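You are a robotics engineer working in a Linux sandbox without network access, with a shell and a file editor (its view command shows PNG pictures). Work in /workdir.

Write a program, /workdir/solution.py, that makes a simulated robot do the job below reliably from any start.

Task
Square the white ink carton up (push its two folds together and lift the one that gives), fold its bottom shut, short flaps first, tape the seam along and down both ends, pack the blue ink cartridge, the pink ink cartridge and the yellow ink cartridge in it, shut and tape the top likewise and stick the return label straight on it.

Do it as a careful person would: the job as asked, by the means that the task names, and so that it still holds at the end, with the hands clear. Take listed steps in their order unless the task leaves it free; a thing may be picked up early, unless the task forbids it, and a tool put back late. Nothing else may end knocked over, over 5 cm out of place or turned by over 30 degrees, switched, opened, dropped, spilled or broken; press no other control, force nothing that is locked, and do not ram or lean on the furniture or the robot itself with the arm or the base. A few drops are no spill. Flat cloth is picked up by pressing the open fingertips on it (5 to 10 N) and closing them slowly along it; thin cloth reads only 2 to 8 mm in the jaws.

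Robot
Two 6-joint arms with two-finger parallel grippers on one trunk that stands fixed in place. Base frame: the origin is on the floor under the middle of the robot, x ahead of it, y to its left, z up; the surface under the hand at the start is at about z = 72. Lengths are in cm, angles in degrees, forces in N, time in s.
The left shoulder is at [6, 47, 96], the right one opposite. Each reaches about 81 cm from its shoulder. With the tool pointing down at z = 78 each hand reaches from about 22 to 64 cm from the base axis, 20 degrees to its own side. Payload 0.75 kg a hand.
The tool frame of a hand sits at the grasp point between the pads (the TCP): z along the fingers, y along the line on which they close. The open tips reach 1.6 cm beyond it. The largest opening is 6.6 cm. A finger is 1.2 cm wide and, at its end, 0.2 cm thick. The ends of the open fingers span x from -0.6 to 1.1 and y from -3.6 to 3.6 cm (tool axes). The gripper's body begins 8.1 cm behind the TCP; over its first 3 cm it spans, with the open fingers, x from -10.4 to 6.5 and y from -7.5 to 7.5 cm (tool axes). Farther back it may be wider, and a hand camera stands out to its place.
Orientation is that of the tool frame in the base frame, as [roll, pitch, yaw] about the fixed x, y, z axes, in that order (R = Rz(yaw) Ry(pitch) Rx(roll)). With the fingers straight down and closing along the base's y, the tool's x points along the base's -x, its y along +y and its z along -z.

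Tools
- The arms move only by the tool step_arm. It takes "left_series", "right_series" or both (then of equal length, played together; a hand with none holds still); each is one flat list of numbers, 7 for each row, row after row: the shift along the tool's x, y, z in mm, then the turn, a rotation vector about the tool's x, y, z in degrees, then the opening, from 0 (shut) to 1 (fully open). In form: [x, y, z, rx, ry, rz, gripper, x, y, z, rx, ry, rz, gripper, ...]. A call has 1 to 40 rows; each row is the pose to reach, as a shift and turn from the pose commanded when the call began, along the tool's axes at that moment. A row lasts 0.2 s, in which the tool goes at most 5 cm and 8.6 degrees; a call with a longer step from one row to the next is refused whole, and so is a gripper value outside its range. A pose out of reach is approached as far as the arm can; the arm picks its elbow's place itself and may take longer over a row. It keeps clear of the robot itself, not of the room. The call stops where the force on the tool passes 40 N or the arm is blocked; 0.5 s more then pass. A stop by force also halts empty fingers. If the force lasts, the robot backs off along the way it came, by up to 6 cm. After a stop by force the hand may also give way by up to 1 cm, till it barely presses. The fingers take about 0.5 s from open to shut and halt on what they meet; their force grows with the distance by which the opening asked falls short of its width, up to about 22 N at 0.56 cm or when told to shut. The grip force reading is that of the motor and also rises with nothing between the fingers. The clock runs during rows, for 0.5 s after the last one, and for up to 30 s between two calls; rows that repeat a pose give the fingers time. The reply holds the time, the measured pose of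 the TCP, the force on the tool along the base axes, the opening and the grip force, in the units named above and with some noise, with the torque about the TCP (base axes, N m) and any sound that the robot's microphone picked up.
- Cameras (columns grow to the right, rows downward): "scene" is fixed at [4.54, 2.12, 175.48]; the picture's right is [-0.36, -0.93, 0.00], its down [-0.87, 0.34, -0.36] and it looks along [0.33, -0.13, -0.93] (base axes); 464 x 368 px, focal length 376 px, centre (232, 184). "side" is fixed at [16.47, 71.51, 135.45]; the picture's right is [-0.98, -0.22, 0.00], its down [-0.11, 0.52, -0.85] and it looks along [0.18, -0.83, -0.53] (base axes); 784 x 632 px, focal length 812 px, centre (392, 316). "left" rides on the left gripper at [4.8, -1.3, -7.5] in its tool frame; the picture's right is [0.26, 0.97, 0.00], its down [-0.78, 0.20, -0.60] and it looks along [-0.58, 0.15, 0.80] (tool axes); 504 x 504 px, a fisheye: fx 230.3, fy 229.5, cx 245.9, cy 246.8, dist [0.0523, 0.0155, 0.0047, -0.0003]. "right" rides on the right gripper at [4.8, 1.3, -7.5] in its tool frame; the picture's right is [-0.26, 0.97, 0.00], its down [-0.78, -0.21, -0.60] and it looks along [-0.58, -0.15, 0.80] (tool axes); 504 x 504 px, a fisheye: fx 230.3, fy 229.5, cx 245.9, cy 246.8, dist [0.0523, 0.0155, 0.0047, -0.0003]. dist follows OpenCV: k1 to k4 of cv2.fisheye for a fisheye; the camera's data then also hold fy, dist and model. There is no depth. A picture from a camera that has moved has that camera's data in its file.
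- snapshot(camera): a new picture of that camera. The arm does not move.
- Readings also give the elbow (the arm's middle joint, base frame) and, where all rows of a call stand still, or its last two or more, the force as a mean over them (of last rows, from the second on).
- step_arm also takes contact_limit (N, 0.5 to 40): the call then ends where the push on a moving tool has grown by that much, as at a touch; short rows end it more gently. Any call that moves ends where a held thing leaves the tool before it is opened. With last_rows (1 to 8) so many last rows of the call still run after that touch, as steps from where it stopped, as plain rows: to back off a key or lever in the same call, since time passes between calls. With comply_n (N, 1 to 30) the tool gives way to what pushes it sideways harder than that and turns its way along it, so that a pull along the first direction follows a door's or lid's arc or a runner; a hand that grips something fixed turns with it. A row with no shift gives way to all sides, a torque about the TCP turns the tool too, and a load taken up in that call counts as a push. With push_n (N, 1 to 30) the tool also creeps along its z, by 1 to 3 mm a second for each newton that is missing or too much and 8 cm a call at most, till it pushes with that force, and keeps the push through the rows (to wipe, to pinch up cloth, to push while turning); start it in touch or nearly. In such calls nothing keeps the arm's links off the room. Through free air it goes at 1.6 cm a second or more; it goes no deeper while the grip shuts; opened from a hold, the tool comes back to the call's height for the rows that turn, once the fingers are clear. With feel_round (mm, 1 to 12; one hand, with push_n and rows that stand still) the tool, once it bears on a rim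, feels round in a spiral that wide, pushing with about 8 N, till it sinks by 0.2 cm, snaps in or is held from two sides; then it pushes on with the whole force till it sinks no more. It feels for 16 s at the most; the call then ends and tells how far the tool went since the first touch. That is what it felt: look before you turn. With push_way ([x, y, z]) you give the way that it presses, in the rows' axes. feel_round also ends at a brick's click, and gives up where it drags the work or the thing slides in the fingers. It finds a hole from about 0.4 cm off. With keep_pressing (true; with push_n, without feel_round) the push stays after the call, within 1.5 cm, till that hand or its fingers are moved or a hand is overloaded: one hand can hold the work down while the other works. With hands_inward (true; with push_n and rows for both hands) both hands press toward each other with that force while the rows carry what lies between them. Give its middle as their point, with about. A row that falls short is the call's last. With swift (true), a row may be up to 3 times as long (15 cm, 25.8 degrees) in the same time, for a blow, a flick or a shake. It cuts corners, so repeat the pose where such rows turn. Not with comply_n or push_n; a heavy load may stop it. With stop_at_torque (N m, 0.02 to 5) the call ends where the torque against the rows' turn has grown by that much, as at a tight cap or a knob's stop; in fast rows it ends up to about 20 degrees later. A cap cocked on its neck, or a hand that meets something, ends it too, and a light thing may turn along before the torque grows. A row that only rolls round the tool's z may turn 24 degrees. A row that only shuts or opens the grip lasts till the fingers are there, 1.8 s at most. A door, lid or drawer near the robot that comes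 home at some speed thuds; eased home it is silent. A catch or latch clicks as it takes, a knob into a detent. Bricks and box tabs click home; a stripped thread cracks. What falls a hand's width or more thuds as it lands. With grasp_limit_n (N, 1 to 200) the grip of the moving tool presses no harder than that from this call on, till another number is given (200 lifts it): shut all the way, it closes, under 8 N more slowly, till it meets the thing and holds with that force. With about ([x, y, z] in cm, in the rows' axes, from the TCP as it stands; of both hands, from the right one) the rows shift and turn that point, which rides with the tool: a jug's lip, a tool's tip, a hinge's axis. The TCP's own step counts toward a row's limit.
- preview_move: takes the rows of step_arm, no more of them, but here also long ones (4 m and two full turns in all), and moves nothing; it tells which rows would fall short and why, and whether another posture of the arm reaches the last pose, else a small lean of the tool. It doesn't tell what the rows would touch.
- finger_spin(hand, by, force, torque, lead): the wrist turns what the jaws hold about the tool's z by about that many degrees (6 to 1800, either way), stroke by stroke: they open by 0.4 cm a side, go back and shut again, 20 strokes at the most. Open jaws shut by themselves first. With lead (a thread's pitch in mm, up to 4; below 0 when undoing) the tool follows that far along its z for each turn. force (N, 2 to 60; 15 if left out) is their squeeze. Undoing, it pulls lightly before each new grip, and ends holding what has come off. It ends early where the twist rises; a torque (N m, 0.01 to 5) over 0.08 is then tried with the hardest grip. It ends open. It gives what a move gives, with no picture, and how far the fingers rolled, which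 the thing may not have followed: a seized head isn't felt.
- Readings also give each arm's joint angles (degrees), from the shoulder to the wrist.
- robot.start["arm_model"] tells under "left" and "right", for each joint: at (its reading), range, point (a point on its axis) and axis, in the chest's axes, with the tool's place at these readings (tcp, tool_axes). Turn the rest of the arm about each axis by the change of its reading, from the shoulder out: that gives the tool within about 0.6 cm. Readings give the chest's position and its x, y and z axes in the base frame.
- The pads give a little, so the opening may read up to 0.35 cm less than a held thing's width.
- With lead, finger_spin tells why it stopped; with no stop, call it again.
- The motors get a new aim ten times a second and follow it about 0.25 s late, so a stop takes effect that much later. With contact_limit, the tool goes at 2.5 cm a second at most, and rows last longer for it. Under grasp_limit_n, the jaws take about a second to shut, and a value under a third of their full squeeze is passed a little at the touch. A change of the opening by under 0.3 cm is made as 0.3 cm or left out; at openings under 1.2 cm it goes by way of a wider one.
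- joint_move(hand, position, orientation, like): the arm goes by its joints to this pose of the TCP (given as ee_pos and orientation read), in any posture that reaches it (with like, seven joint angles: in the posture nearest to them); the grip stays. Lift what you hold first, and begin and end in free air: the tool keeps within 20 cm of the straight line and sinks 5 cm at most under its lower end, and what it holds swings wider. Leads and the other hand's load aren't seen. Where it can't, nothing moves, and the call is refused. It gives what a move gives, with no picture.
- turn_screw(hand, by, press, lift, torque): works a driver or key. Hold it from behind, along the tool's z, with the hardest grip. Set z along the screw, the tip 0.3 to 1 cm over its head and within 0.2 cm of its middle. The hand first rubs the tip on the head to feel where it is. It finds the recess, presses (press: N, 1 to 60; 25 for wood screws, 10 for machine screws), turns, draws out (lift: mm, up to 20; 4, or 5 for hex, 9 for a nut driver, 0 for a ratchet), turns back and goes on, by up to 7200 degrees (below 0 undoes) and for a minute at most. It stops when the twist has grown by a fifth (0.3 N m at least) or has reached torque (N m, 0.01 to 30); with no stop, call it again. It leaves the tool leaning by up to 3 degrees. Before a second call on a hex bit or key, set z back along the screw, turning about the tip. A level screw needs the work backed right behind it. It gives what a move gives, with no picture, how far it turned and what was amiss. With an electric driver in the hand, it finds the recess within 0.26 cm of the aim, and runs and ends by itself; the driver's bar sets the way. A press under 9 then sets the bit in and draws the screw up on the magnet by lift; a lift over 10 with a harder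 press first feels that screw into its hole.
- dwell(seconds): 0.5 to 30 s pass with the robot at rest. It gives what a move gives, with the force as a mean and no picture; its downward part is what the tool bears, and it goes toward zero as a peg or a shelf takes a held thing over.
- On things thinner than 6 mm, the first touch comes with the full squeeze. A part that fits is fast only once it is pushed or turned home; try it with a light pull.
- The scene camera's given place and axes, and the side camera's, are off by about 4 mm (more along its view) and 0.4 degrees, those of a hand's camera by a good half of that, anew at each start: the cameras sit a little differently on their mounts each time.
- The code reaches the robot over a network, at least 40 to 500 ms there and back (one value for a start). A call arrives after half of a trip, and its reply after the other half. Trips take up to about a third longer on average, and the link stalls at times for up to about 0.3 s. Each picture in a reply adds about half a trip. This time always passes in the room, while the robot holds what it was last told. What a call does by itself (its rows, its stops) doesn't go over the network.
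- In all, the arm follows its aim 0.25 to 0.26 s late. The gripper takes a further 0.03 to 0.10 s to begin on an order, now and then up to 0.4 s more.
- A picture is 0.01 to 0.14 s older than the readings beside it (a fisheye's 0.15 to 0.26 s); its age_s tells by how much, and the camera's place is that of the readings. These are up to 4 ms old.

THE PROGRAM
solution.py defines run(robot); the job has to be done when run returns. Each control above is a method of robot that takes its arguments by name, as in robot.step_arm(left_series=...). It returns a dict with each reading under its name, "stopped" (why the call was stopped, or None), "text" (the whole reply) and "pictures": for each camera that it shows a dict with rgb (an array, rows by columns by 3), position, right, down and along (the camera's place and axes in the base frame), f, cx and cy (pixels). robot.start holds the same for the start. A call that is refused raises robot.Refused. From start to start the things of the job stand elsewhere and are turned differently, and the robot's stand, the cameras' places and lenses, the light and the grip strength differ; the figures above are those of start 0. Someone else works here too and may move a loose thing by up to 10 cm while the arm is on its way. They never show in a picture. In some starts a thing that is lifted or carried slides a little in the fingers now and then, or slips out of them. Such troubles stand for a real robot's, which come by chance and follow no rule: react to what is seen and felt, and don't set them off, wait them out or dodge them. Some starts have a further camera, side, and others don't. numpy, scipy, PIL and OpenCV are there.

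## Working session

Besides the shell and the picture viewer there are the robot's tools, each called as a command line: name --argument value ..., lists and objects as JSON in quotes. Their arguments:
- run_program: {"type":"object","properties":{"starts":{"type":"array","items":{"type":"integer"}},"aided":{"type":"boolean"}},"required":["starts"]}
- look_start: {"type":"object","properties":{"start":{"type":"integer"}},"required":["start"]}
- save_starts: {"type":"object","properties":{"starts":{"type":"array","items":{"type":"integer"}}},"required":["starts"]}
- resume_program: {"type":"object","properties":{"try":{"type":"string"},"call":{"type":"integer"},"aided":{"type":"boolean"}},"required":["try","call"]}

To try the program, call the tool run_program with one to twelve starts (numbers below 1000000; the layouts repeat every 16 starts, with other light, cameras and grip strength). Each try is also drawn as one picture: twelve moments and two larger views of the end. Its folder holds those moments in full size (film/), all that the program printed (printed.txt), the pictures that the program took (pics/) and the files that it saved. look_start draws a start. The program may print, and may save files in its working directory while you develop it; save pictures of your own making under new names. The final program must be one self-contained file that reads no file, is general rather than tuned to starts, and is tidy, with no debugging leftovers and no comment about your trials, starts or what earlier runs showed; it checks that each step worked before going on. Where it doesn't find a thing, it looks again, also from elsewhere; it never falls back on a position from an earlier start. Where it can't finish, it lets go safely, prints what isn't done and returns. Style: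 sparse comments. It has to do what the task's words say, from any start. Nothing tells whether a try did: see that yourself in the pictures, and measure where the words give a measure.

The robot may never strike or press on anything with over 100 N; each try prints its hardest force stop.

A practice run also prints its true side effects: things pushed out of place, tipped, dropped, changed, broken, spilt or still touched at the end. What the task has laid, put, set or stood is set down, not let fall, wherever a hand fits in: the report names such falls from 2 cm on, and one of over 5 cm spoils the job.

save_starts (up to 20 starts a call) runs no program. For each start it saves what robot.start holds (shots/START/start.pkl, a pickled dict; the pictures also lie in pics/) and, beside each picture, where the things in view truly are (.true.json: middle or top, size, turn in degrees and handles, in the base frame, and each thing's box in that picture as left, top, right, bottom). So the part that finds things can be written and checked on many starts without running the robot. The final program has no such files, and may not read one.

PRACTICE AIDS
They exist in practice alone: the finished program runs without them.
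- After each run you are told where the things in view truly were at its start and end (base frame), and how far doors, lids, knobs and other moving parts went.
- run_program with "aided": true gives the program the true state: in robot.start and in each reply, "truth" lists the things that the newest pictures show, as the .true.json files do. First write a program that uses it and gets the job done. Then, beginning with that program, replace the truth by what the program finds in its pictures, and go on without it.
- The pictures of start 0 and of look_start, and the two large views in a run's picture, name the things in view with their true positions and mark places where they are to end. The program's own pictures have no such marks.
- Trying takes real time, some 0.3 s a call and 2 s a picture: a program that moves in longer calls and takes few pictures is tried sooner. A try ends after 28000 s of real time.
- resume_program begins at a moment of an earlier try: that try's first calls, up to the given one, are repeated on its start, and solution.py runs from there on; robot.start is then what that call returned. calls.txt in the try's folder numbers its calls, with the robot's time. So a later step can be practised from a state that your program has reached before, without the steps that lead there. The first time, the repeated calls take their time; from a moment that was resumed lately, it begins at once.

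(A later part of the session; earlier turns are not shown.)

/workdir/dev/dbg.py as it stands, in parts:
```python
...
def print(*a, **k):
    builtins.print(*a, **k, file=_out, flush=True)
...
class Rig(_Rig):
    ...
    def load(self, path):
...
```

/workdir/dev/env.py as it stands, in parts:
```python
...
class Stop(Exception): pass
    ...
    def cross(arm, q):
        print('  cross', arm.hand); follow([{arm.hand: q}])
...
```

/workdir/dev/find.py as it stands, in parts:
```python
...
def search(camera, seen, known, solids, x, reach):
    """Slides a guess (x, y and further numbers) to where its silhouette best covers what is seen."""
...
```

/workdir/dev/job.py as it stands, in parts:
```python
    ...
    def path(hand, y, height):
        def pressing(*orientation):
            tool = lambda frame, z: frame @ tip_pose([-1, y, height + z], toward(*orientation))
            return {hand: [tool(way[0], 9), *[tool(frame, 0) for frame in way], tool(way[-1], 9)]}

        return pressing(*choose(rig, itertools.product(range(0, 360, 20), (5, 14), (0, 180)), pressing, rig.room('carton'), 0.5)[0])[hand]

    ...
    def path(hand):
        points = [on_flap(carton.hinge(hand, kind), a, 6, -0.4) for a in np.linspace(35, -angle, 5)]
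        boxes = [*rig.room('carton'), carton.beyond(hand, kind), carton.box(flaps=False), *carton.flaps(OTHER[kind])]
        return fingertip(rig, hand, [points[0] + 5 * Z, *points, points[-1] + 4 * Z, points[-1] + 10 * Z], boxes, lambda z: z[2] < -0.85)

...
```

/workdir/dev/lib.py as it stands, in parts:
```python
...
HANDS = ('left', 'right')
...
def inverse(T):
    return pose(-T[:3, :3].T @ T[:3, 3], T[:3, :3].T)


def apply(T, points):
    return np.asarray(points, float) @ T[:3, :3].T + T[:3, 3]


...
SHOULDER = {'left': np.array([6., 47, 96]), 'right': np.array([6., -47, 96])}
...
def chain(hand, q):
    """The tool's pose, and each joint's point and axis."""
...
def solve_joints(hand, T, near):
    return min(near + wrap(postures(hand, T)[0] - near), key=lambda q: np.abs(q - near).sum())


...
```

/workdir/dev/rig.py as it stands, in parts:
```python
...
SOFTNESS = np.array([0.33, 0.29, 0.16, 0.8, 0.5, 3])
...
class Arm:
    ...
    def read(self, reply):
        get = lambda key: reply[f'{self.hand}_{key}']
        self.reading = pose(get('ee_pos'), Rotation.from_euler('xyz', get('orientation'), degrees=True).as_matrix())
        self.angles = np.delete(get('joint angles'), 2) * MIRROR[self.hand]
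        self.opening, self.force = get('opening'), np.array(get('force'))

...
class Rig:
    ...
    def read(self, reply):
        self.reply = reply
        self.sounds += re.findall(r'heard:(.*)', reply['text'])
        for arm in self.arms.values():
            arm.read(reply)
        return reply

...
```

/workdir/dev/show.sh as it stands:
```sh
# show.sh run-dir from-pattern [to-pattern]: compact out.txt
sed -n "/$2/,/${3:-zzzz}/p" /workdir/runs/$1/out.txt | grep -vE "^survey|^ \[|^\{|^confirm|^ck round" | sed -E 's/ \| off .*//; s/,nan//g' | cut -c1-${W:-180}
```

```bash
cd /workdir; head -5 runs/082_start6/calls.txt | cut -c1-300; awk '/^#170$/,/^#175$/' runs/082_start6/replies.txt | grep -E '^#|ee_pos|_force|stopped|backed' | cut -c1-260; cat > /tmp/t5.py <<'EOF'
exec(open('/workdir/dev/env.py').read())
import glob, ast
rows = []
for d in sorted(glob.glob('/workdir/runs/08[2]_start*') + glob.glob('/workdir/runs/07[3-8]_start*')):
    if not os.path.exists(d + '/replies.txt'): continue
    text = open(d + '/replies.txt').read()
    parts = re.split(r'^#(\d+)\n', text, flags=re.M)
    rep_ = {int(a): b for a, b in zip(parts[1::2], parts[2::2])}
    if len(rep_) < 2 or sorted(rep_)[1] > 3: continue
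    for f in glob.glob(d + '/ck_*.pkl'):
        n = int(re.search(r'ck_(\d+)', f)[1]); ck = pickle.load(open(f, 'rb'))
        m = max(k for k in rep_ if k <= n)
        for h in HANDS:
            stops = [k for k in rep_ if k <= n and re.search('stopped in|out of reach', rep_[k])]
            get = lambda key: np.array(ast.literal_eval(re.search(h + '_' + key + r': (.*)', rep_[m])[1]))
            a = ck['arms'][h]
            rows.append((d[-11:], n, h, len(stops), a['sent'], a['reading'], a['angles'], get('force'), get('ft_torque')))
pickle.dump(rows, open('/tmp/rows.pkl', 'wb'))
print(len(rows), sum(r[3] == 0 for r in rows))
for d, n, h, stops, sent, reading, q, F, M in rows:
    if stops: continue
    T, points, axes = chain(h, q)
    tau = ((np.cross(T[:3, 3] - points, F) / 100 + M) * axes).sum(1)
    dq = solve_joints(h, T @ inverse(reading) @ sent, q) - q
    lever = np.linalg.norm((apply(T, [0, 0, -8]) - SHOULDER[h])[:2]) / 30
    if lever > 1: print(d, n, h[0], '%.2f' % lever, dq.round(2), tau.round(2), (dq + SOFTNESS * tau).round(2))
EOF
python3 /tmp/t5.py | head -50 | cut -c1-200
```

```text
1 4.2 s step_arm
2 4.3 s snapshot
3 8.9 s step_arm
4 9.0 s snapshot
5 9.1 s snapshot
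#170
left_ee_pos: [44.14, -2.96, 91.89]
left_force: [12.9, 7.3, 22.9]
left_grip_force: 26.0
right_ee_pos: [33.27, -12.75, 99.36]
right_force: [-8.7, -8.2, -8.7]
right_grip_force: 5.2
#171
left_ee_pos: [41.79, -4.17, 90.09]
left_force: [-0.9, 2.0, 2.9]
left_grip_force: 25.6
right_ee_pos: [28.81, -15.92, 103.32]
right_force: [-0.6, -0.3, -1.0]
right_grip_force: 24.1
stopped in row 8 (right hand): the held thing left the tool; the commanded pose is now the measured one
#172
left_ee_pos: [42.0, -4.04, 90.21]
left_force: [3.6, -1.3, 3.9]
left_grip_force: 26.4
right_ee_pos: [29.89, -16.98, 101.17]
right_force: [-0.6, 0.2, 0.2]
right_grip_force: 24.8
#173
left_ee_pos: [44.84, -1.89, 90.08]
left_force: [1.6, 2.1, 2.9]
left_grip_force: 26.1
right_ee_pos: [33.01, -14.7, 100.84]
right_force: [3.3, 1.4, 4.1]
right_grip_force: 25.0
stopped in row 7 (right hand): the force on the tool passed its limit at 40 N (the readings are from after the stop); the commanded pose is now the measured one
#174
left_ee_pos: [49.9, 2.55, 90.3]
left_force: [5.7, -1.3, -0.1]
left_grip_force: 26.1
right_ee_pos: [37.21, -10.42, 98.02]
right_force: [1.2, 1.1, 1.9]
right_grip_force: 24.6
stopped in row 9 (right hand): the force on the tool passed its limit at 40 N (the readings are from after the stop); the commanded pose is now the measured one
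#177
left_ee_pos: [49.89, 2.56, 90.29]
left_force: [3.1, -1.3, 0.6]
left_grip_force: 25.4
right_ee_pos: [37.13, -10.59, 97.82]
right_force: [1.7, 0.5, 1.0]
right_grip_force: 25.0
#178
left_ee_pos: [50.99, 3.81, 104.05]
left_force: [-4.8, 3.0, -2.7]
left_grip_force: 26.1
right_ee_pos: [36.92, -11.2, 101.68]
right_force: [-1.3, 0.6, -3.2]
right_grip_force: 24.5
#181
left_ee_pos: [25.49, 55.54, 110.49]
left_force: [0.5, 0.3, 0.2]
left_grip_force: 26.1
right_ee_pos: [29.29, -51.47, 109.47]
right_force: [0.8, -0.6, -0.6]
right_grip_force: 24.5
#182
left_ee_pos: [25.5, 55.53, 110.49]
left_force: [-0.5, 0.8, 0.5]
left_grip_force: 25.7
right_ee_pos: [29.29, -51.47, 109.48]
right_force: [0.4, 0.4, -0.6]
right_grip_force: 24.2
#183
left_ee_pos: [25.49, 55.53, 110.49]
left_force: [-0.3, -0.3, 0.3]
left_grip_force: 26.2
right_ee_pos: [29.28, -51.47, 109.49]
right_force: [0.4, -0.2, 0.0]
right_grip_force: 24.5
#184
left_ee_pos: [25.51, 55.53, 110.48]
left_force: [1.6, 0.6, 1.6]
left_grip_force: 0.1
right_ee_pos: [29.28, -51.47, 109.5]
right_force: [0.7, 0.6, -1.9]
right_grip_force: 0.0
#185
left_ee_pos: [25.51, 55.53, 110.47]
left_force: [1.0, 0.7, 2.6]
left_grip_force: 0.0
right_ee_pos: [29.28, -51.46, 109.5]
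right_force: [0.0, -0.1, -0.7]
right_grip_force: 0.1
#186
left_ee_pos: [25.51, 55.53, 110.46]
left_force: [1.1, 0.7, 1.8]
left_grip_force: 0.0
right_ee_pos: [29.28, -51.46, 109.51]
right_force: [1.2, -0.6, -0.2]
right_grip_force: 0.0
#187
left_ee_pos: [25.51, 55.53, 110.45]
left_force: [1.5, 0.8, 1.3]
left_grip_force: 0.1
right_ee_pos: [29.27, -51.46, 109.51]
right_force: [0.6, -0.4, -0.1]
right_grip_force: 0.1
#188
left_ee_pos: [25.51, 55.53, 110.44]
left_force: [0.9, -0.2, 1.3]
left_grip_force: 0.1
right_ee_pos: [29.27, -51.46, 109.52]
right_force: [0.7, 0.2, 0.2]
right_grip_force: 0.0
#189
left_ee_pos: [25.51, 55.54, 110.42]
left_force: [1.2, 0.8, 1.6]
left_grip_force: 0.0
right_ee_pos: [29.27, -51.46, 109.52]
right_force: [-0.4, 0.7, 0.2]
right_grip_force: 0.1
#190
left_ee_pos: [25.51, 55.54, 110.42]
left_force: [0.1, 0.2, 1.8]
left_grip_force: 0.0
right_ee_pos: [29.27, -51.46, 109.52]
right_force: [0.6, 0.5, -0.5]
right_grip_force: 0.0
#191
left_ee_pos: [25.51, 55.54, 110.42]
left_force: [0.5, 0.6, 1.5]
left_grip_force: 0.2
right_ee_pos: [29.25, -51.47, 109.54]
right_force: [0.9, 0.4, 0.6]
right_grip_force: 0.0
#192
left_ee_pos: [25.51, 55.54, 110.41]
left_force: [-0.2, 1.0, 0.6]
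left_grip_force: 0.1
right_ee_pos: [29.25, -51.47, 109.54]
right_force: [0.7, -0.5, -0.5]
right_grip_force: 0.1
#193
left_ee_pos: [25.51, 55.54, 110.41]
left_force: [1.6, 0.3, 0.3]
left_grip_force: 0.1
right_ee_pos: [29.25, -51.47, 109.54]
right_force: [-0.4, 0.1, -0.4]
right_grip_force: 0.0
#194
left_ee_pos: [25.51, 55.54, 110.41]
left_force: [0.1, -0.4, 1.2]
left_grip_force: 0.0
right_ee_pos: [29.25, -51.47, 109.55]
right_force: [0.0, 0.5, -0.8]
right_grip_force: 0.0
#195
left_ee_pos: [25.51, 55.54, 110.41]
left_force: [0.9, 0.7, 0.2]
left_grip_force: 0.0
right_ee_pos: [29.25, -51.47, 109.55]
right_force: [0.2, -0.7, 0.0]
right_grip_force: 0.0
614 284
/073_start0 38 l 1.73 [-0.12 -1.06 -0.38  0.3   0.33 -0.07] [ 0.57  1.26  1.29  0.02  0.42 -0.01] [ 0.07 -0.69 -0.17  0.32  0.54 -0.1 ]
/073_start0 38 r 1.68 [ 0.2  -1.12 -0.33 -0.03  0.05  0.22] [-0.07  0.23 -0.62 -0.05 -0.53  0.03] [ 0.18 -1.06 -0.43 -0.07 -0.22  0.29]
/073_start0 59 l 1.60 [-0.11 -0.84 -0.37 -0.92  0.34  0.82] [-0.32  0.7  -0.31  0.08 -0.65  0.02] [-0.22 -0.64 -0.42 -0.86  0.02  0.89]
/073_start0 59 r 1.58 [-0.15 -1.14  0.23  0.13  0.06 -0.03] [-0.24 -0.32 -1.24  0.16 -0.67 -0.01] [-0.23 -1.23  0.03  0.26 -0.28 -0.07]
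/073_start0 77 r 1.86 [ 0.01 -1.49  0.12  0.3   0.09  0.26] [-0.08  0.94  0.92 -0.39 -0.28 -0.  ] [-0.01 -1.22  0.27 -0.02 -0.05  0.25]
/073_start9 38 l 1.72 [ 0.04 -0.93 -0.57  0.66  0.51 -0.36] [-0.26  1.4   0.72 -0.17  0.05 -0.03] [-0.04 -0.53 -0.46  0.53  0.54 -0.46]
/073_start9 38 r 1.64 [ 0.06 -1.18 -0.21  0.04  0.16 -0.06] [ 0.06  1.41  0.74  0.07 -0.04  0.  ] [ 0.08 -0.77 -0.09  0.1   0.14 -0.05]
/074_start0 38 l 1.76 [ 0.   -0.86 -0.38  0.42  0.13 -0.35] [ 0.42  1.3   1.4   0.17  0.51 -0.  ] [ 0.14 -0.49 -0.16  0.56  0.39 -0.36]
/074_start0 38 r 1.69 [ 0.16 -1.12 -0.15  0.15 -0.27  0.43] [ 0.11  1.8   1.63 -0.13  0.44 -0.02] [ 0.2  -0.6   0.11  0.05 -0.04  0.38]
/074_start0 59 l 1.58 [-0.04 -0.86 -0.26 -0.35  0.17  0.27] [-0.19  0.64 -0.13  0.01 -0.38  0.02] [-0.1  -0.67 -0.28 -0.34 -0.02  0.33]
/074_start0 59 r 1.63 [-0.18 -1.02 -0.    0.09  0.14  0.08] [-0.29  0.74  0.36 -0.17 -0.04  0.02] [-0.27 -0.81  0.05 -0.05  0.12  0.14]
/074_start0 77 r 1.85 [-0.01 -0.68 -0.31  0.34 -0.19  0.06] [0.67 0.81 1.13 0.01 0.81 0.  ] [ 0.21 -0.44 -0.13  0.35  0.22  0.07]
/074_start4 96 l 1.35 [ 0.11 -1.35 -0.06 -0.35 -0.1   0.12] [ 0.06  0.68 -0.02 -0.06  0.19 -0.03] [ 0.13 -1.15 -0.06 -0.39 -0.    0.03]
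/074_start4 96 r 1.60 [-0.22 -0.28 -0.15 -0.07  0.06 -0.2 ] [ 0.1  -0.41 -0.08  0.16  0.2   0.04] [-0.18 -0.4  -0.16  0.05  0.16 -0.07]
/074_start4 33 l 1.11 [-1.03  0.33 -0.55  1.13 -0.04 -0.73] [ 0.05  0.73  1.72  0.11  0.63 -0.02] [-1.01  0.54 -0.28  1.22  0.28 -0.77]
/074_start4 33 r 1.09 [ 0.05 -0.17  0.2  -0.11 -0.33  0.01] [0.27 0.21 0.33 0.15 0.01 0.02] [ 0.14 -0.11  0.26  0.01 -0.33  0.08]
/074_start4 64 l 1.59 [-0.06 -0.85  0.19 -0.3  -0.06  0.49] [-0.76  0.26 -1.18  0.25 -0.91  0.04] [-0.31 -0.78  0.   -0.1  -0.52  0.6 ]
/074_start4 64 r 1.58 [ 0.01 -0.62 -0.35 -0.11  0.04  0.29] [-0.02  0.52  0.76 -0.18  0.21 -0.01] [ 0.   -0.47 -0.23 -0.25  0.14  0.25]
/074_start4 43 l 1.72 [ 0.23 -0.66 -0.72  0.56  0.3   0.11] [ 0.04  1.54  1.36 -0.03  0.34  0.02] [ 0.24 -0.21 -0.5   0.54  0.46  0.18]
/074_start4 43 r 1.67 [ 0.13 -1.29 -0.11  0.18  0.11  0.06] [ 0.37  1.02  1.01  0.01  0.28 -0.  ] [ 0.25 -0.99  0.06  0.19  0.25  0.06]
/074_start4 82 r 1.83 [-0.05 -1.07 -0.17  0.44  0.07  0.13] [-0.24  1.21  0.69 -0.27  0.03 -0.01] [-0.13 -0.72 -0.06  0.22  0.08  0.12]
/074_start9 38 l 1.76 [ 0.08 -1.08 -0.39  0.58  0.29 -0.37] [-0.36  1.5   0.94 -0.16  0.16 -0.02] [-0.04 -0.65 -0.24  0.45  0.37 -0.42]
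/074_start9 38 r 1.64 [ 0.07 -1.41  0.04 -0.09 -0.05  0.15] [ 0.1   1.45  0.74  0.08 -0.06  0.  ] [ 0.1  -0.99  0.16 -0.02 -0.08  0.17]
/074_start9 59 l 1.56 [-0.25 -0.83  0.24 -0.25  0.36 -0.14] [-0.15  0.35 -1.21  0.3  -0.79 -0.02] [-0.3  -0.73  0.04 -0.01 -0.04 -0.19]
/074_start9 59 r 1.55 [-0.05 -0.8  -0.12  0.26 -0.07 -0.17] [-0.08  0.47 -0.27 -0.02 -0.28 -0.03] [-0.08 -0.67 -0.17  0.24 -0.21 -0.26]
/074_start9 77 r 1.85 [-0.09 -0.97 -0.38  0.36  0.05  0.07] [ 0.63  1.57  2.11 -0.2   1.2  -0.07] [ 0.12 -0.51 -0.04  0.21  0.65 -0.13]
/076_start0 38 l 1.76 [-0.   -0.83 -0.34  0.39  0.21 -0.42] [-0.16  1.26  1.39 -0.04  0.53 -0.03] [-0.06 -0.46 -0.12  0.35  0.47 -0.52]
/076_start0 38 r 1.69 [ 0.2  -1.24 -0.28 -0.07 -0.04  0.47] [-0.22  0.57  0.3  -0.12  0.   -0.  ] [ 0.13 -1.08 -0.23 -0.16 -0.04  0.47]
/076_start0 107 l 1.46 [-0.14 -1.06 -0.31  0.11 -0.1   0.07] [-0.06  0.2  -0.33  0.07  0.11  0.02] [-0.16 -1.   -0.36  0.16 -0.04  0.14]
/076_start0 107 r 1.79 [-0.04 -1.62  1.82 -0.21 -0.66 -1.22] [-0.62  0.01 -0.62  0.08 -0.83 -0.02] [-0.24 -1.62  1.72 -0.14 -1.08 -1.3 ]
/076_start0 134 l 1.95 [ 0.07 -1.42 -1.11 -0.24  0.45 -0.5 ] [ 0.28  0.42 -0.1   0.15 -0.44  0.  ] [ 0.16 -1.3  -1.12 -0.12  0.23 -0.49]
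/076_start0 134 r 1.08 [-0.37 -0.83 -0.09 -0.37  0.21  0.11] [-0.65  0.07 -1.35  0.27 -0.17 -0.01] [-0.59 -0.81 -0.3  -0.16  0.12  0.06]
/076_start0 141 l 1.97 [-0.04 -1.99 -0.76 -0.26 -0.08 -0.31] [ 1.42 -0.55 -1.93 -0.27 -2.36 -0.03] [ 0.43 -2.15 -1.07 -0.48 -1.26 -0.38]
/076_start0 141 r 1.08 [-0.1  -0.95 -0.43 -0.61  0.05  0.73] [-0.28  0.69 -0.64  0.12 -0.32 -0.02] [-0.19 -0.75 -0.54 -0.51 -0.11  0.67]
/076_start0 127 l 1.96 [-0.04 -1.74 -0.23 -0.19  0.1   0.03] [-1.18  0.6   1.35  0.2   1.35 -0.01] [-0.43 -1.57 -0.02 -0.03  0.77 -0.01]
/076_start0 127 r 1.05 [ 0.1  -0.87 -0.26  0.3   0.02 -0.07] [ 0.25  0.41  0.53 -0.1  -0.05  0.01] [ 0.19 -0.75 -0.17  0.22 -0.01 -0.03]
/076_start0 94 l 1.35 [ 0.12 -1.68 -0.01 -0.05  0.08 -0.08] [ 0.3   0.39 -0.84 -0.25  0.23 -0.02] [ 0.21 -1.57 -0.14 -0.25  0.2  -0.14]
/076_start0 94 r 1.53 [-0.21 -0.6   0.17 -0.01 -0.09 -0.13] [ 0.83  0.3   1.2  -0.48  0.68 -0.03] [ 0.06 -0.52  0.36 -0.39  0.25 -0.21]
/076_start0 150 l 1.94 [ 0.09 -1.86  0.09 -0.51  0.07  0.08] [ 0.48  0.13 -0.43 -0.07 -0.71 -0.  ] [ 0.25 -1.82  0.03 -0.57 -0.28  0.08]
/076_start0 150 r 1.07 [-0.32 -1.   -0.26 -0.19 -0.1   0.09] [ 0.44  1.14  0.59 -0.15  0.32  0.03] [-0.18 -0.67 -0.16 -0.31  0.06  0.18]
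/076_start0 59 l 1.59 [-0.03 -0.88 -0.23 -0.69  0.17  0.85] [ 0.    0.37 -0.65  0.17 -0.62 -0.03] [-0.03 -0.77 -0.33 -0.55 -0.13  0.76]
/076_start0 59 r 1.63 [-0.19 -0.99  0.15  0.14 -0.04 -0.28] [ 0.41 -0.02 -0.04  0.14  0.12  0.01] [-0.06 -1.    0.14  0.26  0.02 -0.24]
/076_start0 77 r 1.85 [-0.1  -0.66 -0.63  0.47  0.22  0.17] [ 0.69  1.26  1.95 -0.08  1.32 -0.  ] [ 0.12 -0.29 -0.32  0.41  0.88  0.16]
/076_start0 118 l 1.47 [ 0.25 -1.41 -0.14  0.7   0.19 -0.49] [ 0.15  0.35 -0.2  -0.01 -0.07  0.01] [ 0.3  -1.3  -0.18  0.69  0.16 -0.47]
/076_start0 118 r 1.53 [-0.23 -1.23  0.21  0.38  0.22 -0.6 ] [ 0.35  0.47  0.71 -0.2  -0.19 -0.  ] [-0.11 -1.1   0.32  0.22  0.12 -0.61]
/076_start9 38 l 1.76 [-0.03 -1.04 -0.39  0.86  0.31 -0.59] [-0.21  1.42  0.57 -0.05 -0.08  0.03] [-0.1  -0.62 -0.3   0.82  0.27 -0.5 ]
/076_start9 38 r 1.64 [ 0.04 -1.21 -0.27  0.05  0.13  0.15] [0.29 1.21 0.97 0.16 0.23 0.02] [ 0.14 -0.86 -0.12  0.18  0.24  0.2 ]
/076_start9 59 l 1.55 [-0.21 -0.88  0.08 -0.66  0.36  0.4 ] [-0.43  0.27 -1.15  0.25 -0.8  -0.02] [-0.35 -0.8  -0.11 -0.46 -0.04  0.35]
/076_start9 59 r 1.56 [-0.02 -0.79 -0.13  0.07  0.   -0.02] [-0.48  0.6   0.03 -0.13 -0.22  0.02] [-0.18 -0.62 -0.13 -0.04 -0.1   0.03]Traceback (most recent call last):
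  File "/tmp/t5.py", line 26, in <module>
    if lever > 1: print(d, n, h[0], '%.2f' % lever, dq.round(2), tau.round(2), (dq + SOFTNESS * tau).round(2))
                  ~~~~~^^^^^^^^^^^^^^^^^^^^^^^^^^^^^^^^^^^^^^^^^^^^^^^^^^^^^^^^^^^^^^^^^^^^^^^^^^^^^^^^^^^^^^^
BrokenPipeError: [Errno 32] Broken pipe
```

```bash
cd /workdir; W=165 bash dev/show.sh 082_start10 '#### 1' '#### 3' | grep -vE 'skew[0-9]|choose (pinch|fingertip)' | head -70; grep -E '^confirm|^survey' runs/082_start10/out.txt | cut -c1-140 | head -30
```

```text
#### 1 square the carton up
find q0.95 carton 40.3,8.8,6.4,3.0
  choose squeeze [ 0 90] 0.2
  choose squeeze [10 47 90] 29.3 | l strain 0.6 platform@2 -0.8 chest@1 -5.6 9@4 0.4
  choose draw [340  14   0] 0.4
  choose draw [40 14  0] 0.3
035drawn l 48.5,13.9,73.1 lag -0.0,0.1,-0.3 F -2,2,12 | r 48.3,-16.1,73.4 lag 0.2,-0.4,-0.3 F -2,-2,12 |  LW=2
find q0.95 carton 49.5,6.1,-0.3,2.8
  choose squeeze [ 0 90] 0.4
  choose squeeze [ 0 47 90] 0.7
045pinned l 38.0,5.4,72.5 lag 0.0,0.2,-0.1 F -5,-0,13 | r 46.4,-18.1,75.2 lag -0.0,0.0,-0.0 F 1,1,-1 |  LW=2
050touch l 38.0,5.4,72.5 lag 0.0,0.2,-0.1 F -1,0,11 | r 46.6,-17.0,73.4 lag -0.0,0.2,-0.0 F -2,-5,-1 |  LW=2
052a24 l 38.1,5.5,72.5 lag -0.1,0.1,-0.1 F -2,-0,12 | r 46.9,-15.9,78.9 lag -0.3,0.5,0.3 F 6,-3,-1 |  LW=23
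055a95 l 38.2,5.6,72.5 lag -0.1,0.1,-0.1 F -1,0,12 | r 47.0,-1.0,86.8 lag -0.3,0.2,0.2 F 2,1,0 |  C=[50.2, 6.1, 72.2]/-90/0 LW=97
find q0.95 carton 50.3,6.3,0.3,43.9
  choose stand [ 25  30 -90   0] 1.4
064astride l 29.9,52.3,107.6 lag -0.1,-0.2,0.4 F 0,1,-1 | r 40.8,0.9,82.5 lag -0.0,-0.1,0.1 F -1,-0,1 |  LW=44
068pinched l 29.9,52.2,107.7 lag -0.1,-0.2,0.4 F -0,1,0 | r 49.6,1.0,92.8 lag 0.1,-0.1,-0.1 F -1,-1,-1 |  C=[52.5, 5.9, 78.0]/-90/29 bb=-1 LW=47
071hang l 29.9,52.2,107.7 lag -0.1,-0.2,0.4 F 1,0,-0 | r 47.3,-6.0,98.1 lag 0.0,-0.0,0.0 F -4,-3,-4 |  C=[35.1, -2.1, 87.9]/-91/88 bb=-2 LW=52
074down l 29.9,52.2,107.7 lag -0.1,-0.2,0.4 F -0,1,-0 | r 47.4,-5.8,95.0 lag -0.1,-0.2,-0.6 F -3,-2,-2 |  C=[35.4, -1.9, 84.6]/-90/87 bb=-2 LW=52
find q0.90 carton 42.2,-6.6,90.0,53.1,0,0,0,-0 err 0.2,0.0,-0.0,1.0,-0
  choose overbend [65  0] 1.3
085astride l 36.4,8.7,85.0 lag -0.1,0.0,-0.1 F -0,1,0 | r 48.2,-21.8,84.8 lag 0.0,0.0,0.0 F 1,-1,0 |  C=[36.1, -1.9, 84.7]/-89/90 bb=-1 LW=52
find q0.91 carton 41.0,-8.0,68.8,98.2,0,0,0,-0 err 0.1,-0.1,-0.2,0.1,-0
ck after 1 99 t 245 real 445
#### 2 fold its bottom shut
find q0.91 carton 41.0,-8.0,68.8,98.2,0,0,0,-0 err 0.1,-0.1,-0.2,0.1,-0
  choose carry [ 0.  -3.  24.   0.  59.2] 1.7
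  choose carry [  0.    0.    0.  180.   59.2] 0.2
106carried l 30.0,51.9,108.0 lag -0.2,0.2,0.0 F 1,0,0 | r 34.6,-12.2,96.2 lag 0.1,0.2,0.1 F -1,-2,-3 |  C=[34.1, -12.1, 86.5]/-53/93 bb=-1 fb=-2 ft=1 LW=89
find q0.90 carton 40.6,-7.3,128.0,87.8,0,0,0,-0 err 0.1,-0.0,1.0,-2.2,-0,-0
115pinched l 33.7,1.5,93.9 lag 0.0,-0.1,-0.0 F -2,2,0 | r 47.7,-16.2,93.9 lag -0.3,0.1,0.0 F 1,-2,-1 |  C=[34.4, -12.0, 84.7]/-52/90 bb=-1 lb=1 LW=90 rb=1
120half l 35.2,-0.6,94.6 lag 0.3,-0.2,-0.4 F -3,2,2 | r 47.9,-16.5,93.9 lag -0.4,0.4,-0.0 F 2,-3,-0 |  C=[34.6, -12.4, 84.7]/-52/90 bb=-1 lb=28 LW=90 rb=1
121folded l 36.8,-2.5,89.1 lag -0.1,0.1,-0.4 F 2,-3,4 | r 47.6,-16.2,94.0 lag -0.2,0.1,-0.1 F 3,2,1 |  C=[34.4, -12.0, 84.7]/-53/90 bb=-1 lb=97 LW=90 rb=1
  choose crease [100   8   2] 1.4
  !! 127 ['stopped in row 8 (left hand): the held thing left the tool; the commanded pose is now the measured one']
128creased l 32.1,-0.1,86.3 lag 0.3,-0.0,0.4 F -3,2,-3 | r 47.6,-16.2,93.9 lag -0.2,0.1,-0.0 F 0,1,-0 |  C=[34.3, -12.0, 84.9]/-53/90 bb=-1 lb=163 LW=91 rb=2
136half l 32.8,-0.7,88.9 lag 0.0,0.1,-0.5 F -1,0,-2 | r 46.4,-14.5,95.0 lag -0.7,0.7,-0.8 F 6,-1,4 |  C=[34.6, -12.1, 85.2]/-52/90 bb=-1 lb=126 LW=93 rb=29
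137folded l 32.7,-0.8,89.0 lag 0.1,0.2,-0.6 F 1,-2,0 | r 44.3,-12.0,89.1 lag 0.1,-0.2,-0.4 F 4,5,3 |  C=[34.5, -12.1, 85.2]/-52/90 bb=-1 bt=1 fb=-1 lb=124 LW=92 rb=9
  choose crease [90  8  2] 0.6
143creased l 32.8,-0.8,89.1 lag 0.0,0.2,-0.7 F -0,-1,-1 | r 49.0,-14.5,87.8 lag -0.3,0.1,-1.1 F 1,-3,14 |  C=[34.3, -11.9, 84.8]/-53/90 bb=-1 bt=1 fb=-1 lb=112 LW=88
148sprung l 32.7,-0.6,99.8 lag 0.1,-0.0,-0.9 F -6,6,-3 | r 48.6,-14.4,98.4 lag -0.3,0.4,0.5 F 2,-2,-3 |  C=[34.5, -11.2, 94.2]/-55/82 bb=-1 bt=1 fb=-1 lb=111 LW=89 r
  !! 150 ['stopped in row 6 (right hand): the held thing left the tool; the commanded pose is now the measured one']
  !! not found carton scene False -0.0056731068
  !! not found carton scene True 0.49338016
  !! not found carton left False -4.024683e-06
  !! not found carton left True -6.110246e-14
find q0.84 carton 46.4,-3.0,180.4,51.5,95,-0,95,-0 err 13.5,25.0,73.4,-35.9
  choose carry [  0.    3.  -24.    0.  -26.2] 6.5 | l strain 3.9 q [-56.  41.  27.  12.  68. 124.]..[-53.  47.  51.  20.  91. 149.] spare 0.6
  choose carry [  1.    0.    8.    0.  -52.4] 0.4
Again: the carton has moved.
find q0.80 carton 27.0,-32.5,12.4,81.4,95,-0,95,-0 err -1.4,-0.8,-77.6,-6.0,96,-15
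  choose carry [  0.   -3.  -24.  180.  -64.4] 63.9 | l strain 63.3 q [-78.  57.  11.  -1.  83. -85.]..[-51.  65.  11.  25. 107.   1.] spare -17.8
  choose carry [  1.    0.    0.    0.  -64.4] 0.1
Again: the carton has moved.
find q0.77 carton 26.4,-32.6,21.4,77.8,95,-0,95,-0 err -2.0,-0.9,-68.6,-9.6,96,-15
  choose carry [  0.    0.   24.    0.  106.6] 61.9 | l strain 61.6 q [-69.  43.  11. -25.  67. -16.]..[-66.  65.  47.   6. 106.  84.] spare -17.3
  choose carry [  1.    0.    0.    0.  -73.4] 0.1
172carried l 29.8,52.0,108.2 lag 0.1,0.0,-0.2 F -1,0,0 | r 33.3,-10.0,96.0 lag -0.2,0.2,0.3 F 0,1,-1 |  C=[37.0, 3.0, 85.1]/-140/90 bb=-1 ft=-1 lb=97 LW=87 rb=-2 rt=
find q0.51 carton 40.9,-3.6,118.6,86.8,95,-0,95,-0 err -1.0,-0.8,78.6,-3.2
  choose carry [  0.    3.  -24.  180.    9.4] 1.0
  choose carry [  1.    0.    0.  180.    9.4] 0.3
  !! confirm carton not seen 0.47
Again: the carton has moved.
FAILED it does not work out
survey q0.89 leafle 69.9,-5.1,1.6 | off -25.1,-5.1,1.6 
survey q0.95 carton 40.2,8.8,6.4,3.6 | off -4.8,8.8,6.4 
survey q1.00 label 57.3,30.1,-30.2 err 0.1,0.1,-1.2 | off 7.3,0.1,-30.2 
survey q0.62 gun 72.7,-54.8,2.6 | off 12.7,-14.8,2.6 
survey q0.85 blue c 33.8,-37.2,2.5 err 0.2,-0.6,0.5 | off -11.2,-12.2,2.5 
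survey q0.80 pink c 57.9,-37.7,6.3 err 0.3,-0.3,2.3 | off 12.9,-12.7,6.3 
survey q0.92 yellow 42.9,-32.5,6.3 err -0.0,0.2,0.3 | off -2.1,-7.5,6.3 
confirm q0.94 carton 40.3,8.8,6.5,3.0 err 0.1,-0.0,0.2,1.0 | off -0.0,0.0,0.1 scene
confirm q0.94 carton 49.5,6.0,-0.5,2.9 err 0.1,-0.1,0.1,0.9 | off 0.0,-0.0,-0.2 scene
confirm q0.93 carton 50.2,6.3,0.1,43.6 err 0.1,0.0,0.6,-0.9 | off -0.0,0.0,-0.2 scene
confirm q0.90 carton 42.2,-6.6,90.1,52.7,0,0,0,-0 err 0.2,-0.0,0.1,0.6,1,1,-0,-0 | off -0.0,-0.0,0.1 scene
confirm q0.81 carton 41.0,-8.2,68.6,97.9,0,0,0,-0 err 0.1,-0.2,-0.4,-0.2,1,0,-0,1 | off 0.0,-0.1,-0.2 scene
confirm q0.86 carton 40.6,-7.3,128.4,87.2,0,0,0,-0 err 0.1,0.0,1.4,-2.0,1,1,-0,-0 | off 0.0,-0.0,0.3 scene
confirm q0.65 carton 36.4,-26.4,148.7,36.9,95,-0,95,-0 err 8.0,5.2,58.7,-50.5,-2,nan,nan,nan | off -10.0,-23.4,-31.7 scene
confirm q0.75 carton 26.1,-32.3,23.4,77.4,95,-0,95,-0 err -2.3,-0.7,-66.6,-10.0,96,nan,nan,-15 | off -0.9,0.2,10.9 scene
confirm q0.76 carton 26.0,-32.3,18.4,74.5,95,-0,95,0 err -2.3,-0.7,-71.6,-12.9,96,nan,nan,-15 | off -0.3,0.2,-3.0 scene
```

```bash
cd /workdir; cat dev/env.py | head -90; grep -A3 -h sprung runs/082_start*/out.txt | grep -E 'sprung|^find' | cut -c1-20,100-230 | head -40;  grep -A3 -h sprung runs/082_start*/out.txt | grep -E '^find' | cut -c1-100
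```

```text
import sys, glob, pickle, json, os, time
os.chdir('/workdir')
for _f in ('lib', 'rig', 'calib', 'see', 'find', 'things', 'explain'):
    if os.path.exists(f'dev/{_f}.py'): exec(open(f'dev/{_f}.py').read())
np.set_printoptions(precision=2, suppress=True, linewidth=200)
def loadpic(f):
    d = pickle.load(open(f, 'rb'))
    c = Camera(d['pic']); c.__dict__.update(d['cam'])
    return c, d
def thing(d, name):
    return next((t for t in d['truth'] or [] if t['name'] == name), None)
def true_hold(d):
    t = thing(d, 'blue tape gun')
    if not t: return None
    c, h = apply(inverse(d['at']['right']), [t['centre'], t['handles'][0]])
    v = np.sign(c[1] - h[1]) * Y
    d = c - h
    u = unit([d[0], 0, d[2]])
    R = np.column_stack([u, v, np.cross(u, v)])
    R = R @ rot(Z, math.degrees(math.atan2(d @ v, d @ u) - math.atan2(1.75, 9.35)))
    return pose(c - R @ [-14.15, 5.05, 0], R)
def ring(c, r, w, n=24):
    return np.array([[c[0] + r * cos(a), c[1] + r * sin(a), w] for a in np.linspace(0, 360, n, endpoint=False)])
def dots(im, cam, P, col=(0, 0, 255), s=1):
    for p in cam.project(P): cv2.circle(im, (int((p[0] + .5) * s * 8 - 4), int((p[1] + .5) * s * 8 - 4)), 8, col, -1, cv2.LINE_AA, 3)
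def edges(box, n=20):
    F, h = box
    P = []
    for a in range(3):
        for s in itertools.product((-1, 1), repeat=2):
            for t in np.linspace(-1, 1, n): P.append(np.insert(np.array(s, float), a, t) * h)
    return apply(F, P)
def sheet(ims, cols, out='/tmp/a.png'):
    ims = list(ims) + [ims[0] * 0] * (-len(ims) % cols)
    cv2.imwrite(out, np.vstack([np.hstack(ims[i:i + cols]) for i in range(0, len(ims), cols)]))
class Fake:
    def __init__(s, q):
        s.arms = {h: Arm(h) for h in HANDS}
        for h, a in s.arms.items(): a.angles = np.array(q[h]); a.aim = a.angles
        s.things = {}; s.held = None
def shot(n):
    st = pickle.load(open(f'shots/{n}/start.pkl', 'rb'))
    T = {}
    for f in glob.glob(f'shots/{n}/pics/000_*.true.json'):
        for t in json.load(open(f))['things']: T[t['name']] = t
    return Camera(st['pictures']['scene']), dict(truth=list(T.values()), q={h: np.delete(st[h + '_joint angles'], 2) * MIRROR[h] for h in HANDS})
def outlines(im, cam, solids, col=(0, 0, 255), s=1):
    for p in solids: cv2.polylines(im, [cv2.convexHull(np.int32(((cam.project(p) + .5) * s - .5) * 8))], True, col, 1, cv2.LINE_AA, 3)
exec(open('dev/job.py').read()); exec(open('dev/truth.py').read())
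def offline(path, q=None):
    d = pickle.load(open('/workdir/runs/' + path, 'rb'))
    rig = object.__new__(Rig)
    rig.arms = {h: Arm(h) for h in HANDS}; rig.left, rig.right = rig.arms.values()
    for h, a in rig.arms.items(): a.__dict__.update(d['arms'][h])
    rig.__dict__.update(d['more'])
    def unpack(p):
        if p:
            t = object.__new__(globals()[p[0]]); t.__dict__.update(p[1]); return t
    rig.things = {n: unpack(p) for n, p in d['things'].items()}
    rig.home, rig.doubted = unpack(d['home']), unpack(d['doubted'])
    return rig
class Stop(Exception): pass
def dry(rig, step, *a):
    """Runs a step's planning only."""
    def stop(*a, **k): raise Stop
    rig.swing = stop
    try: step(rig, *a)
    except Stop: pass
def perfect(rig, hold=None):
    """Lets the arms follow at once and the looks agree, for planning whole steps."""
    def follow(rows, hold=2, grip=None, ease=False, push=None, options=None):
        for h, q in rows[-1].items():
            a = rig.arms[h]
            Q = np.array([r[h] for r in rows])
            if overrun(Q).any(): print('  !! limits', h, Q.min(0), Q.max(0))
            a.aim, a.angles = q, q - a.offset
            a.reading = chain(h, a.angles)[0]
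            a.grip = (grip or {}).get(h, a.grip)
        rig.rows += len(rows) + 2 * hold
        return True
    def cross(arm, q):
        print('  cross', arm.hand); follow([{arm.hand: q}])
    rig.follow, rig.cross, rig.wait, rig.save, rig.rows = follow, cross, lambda s: None, lambda t: None, 0
    g = globals()
    g['confirm'] = g['trace'] = g['check_hold'] = g['seam_report'] = lambda *a, **k: None
    follow([dict(PARKED)])
    return rig
149sprung l 33.1,-0.  C=[35.2, -12.1, 84.6]/-51/90 bb=-1 fb=-2 ft=1 lb=100 LW=91 rb=92
find q0.89 carton 41.3,1.5 
148sprung l 33.4,-1. |  C=[35.2, -12.5, 84.6]/-50/90 bb=-1 bt=1 lb=100 LW=87 rb=95
find q0.94 carton 412,3.0 
148sprung l 32.7,-0.-3 |  C=[34.5, -11.2, 94.2]/-55/82 bb=-1 bt=1 fb=-1 lb=111 LW=89 rb=30
148sprung l 32.9,-1. |  C=[34.5, -12.3, 84.6]/-48/90 bb=-1 bt=1 lb=90 LW=87 rb=92
find q0.94 carton 400.2,3.5 
178sprung l 32.6,-0.|  C=[37.2, -14.4, 84.6]/-50/90 bb=1 bt=1 ft=1 lb=97 LW=88 rb=92
find q0.91 carton 439,2.1 
153sprung l 32.5,-0.,-2 |  C=[33.9, -11.9, 84.6]/-49/90 bt=1 lb=98 LW=87 rb=53
find q0.80 carton 40,3.5 
232sprung l 32.3,-0. C=[34.2, -11.7, 84.6]/-48/90 bb=-1 fb=-1 lb=105 LW=87 rb=105
find q0.94 carton 390.0,3.4 
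151sprung l 32.4,-1.|  C=[35.2, -12.3, 84.6]/-51/90 bt=1 lb=98 LW=90 rb=89
find q0.91 carton 400.0,1.2 
find q0.89 carton 41.1,-7.3,129.8,89.5,95,0,95,-0 err -0.0,-0.0,0.8,-0.5,nan,nan,nan,1 | off -0.0,0.
find q0.94 carton 41.7,-8.0,130.3,86.8,95,0,95,0 err 0.7,-0.5,0.3,-3.2,nan,nan,nan,-0 | off 0.6,-0.2
find q0.94 carton 40.9,-7.8,131.8,86.3,95,0,95,-0 err 0.7,-0.6,-0.2,-3.7,nan,nan,nan,-0 | off 0.3,-0
find q0.91 carton 43.2,-10.2,130.8,86.9,95,0,95,0 err 0.1,-0.8,0.8,-3.1,nan,nan,nan,1 | off 2.5,-2.9
find q0.80 carton 40.3,-7.5,131.6,87.1,95,0,95,0 err 0.6,-0.7,0.6,-2.9,nan,nan,nan,0 | off -0.1,0.1,
find q0.94 carton 39.6,-7.4,131.9,85.0,95,0,95,-0 err -0.3,-0.9,-0.1,-5.0,nan,nan,nan,1 | off -0.6,0
find q0.91 carton 40.4,-7.5,129.7,88.3,95,0,95,-0 err -0.7,-0.1,0.7,-1.7,nan,nan,nan,0 | off -0.1,-0
```

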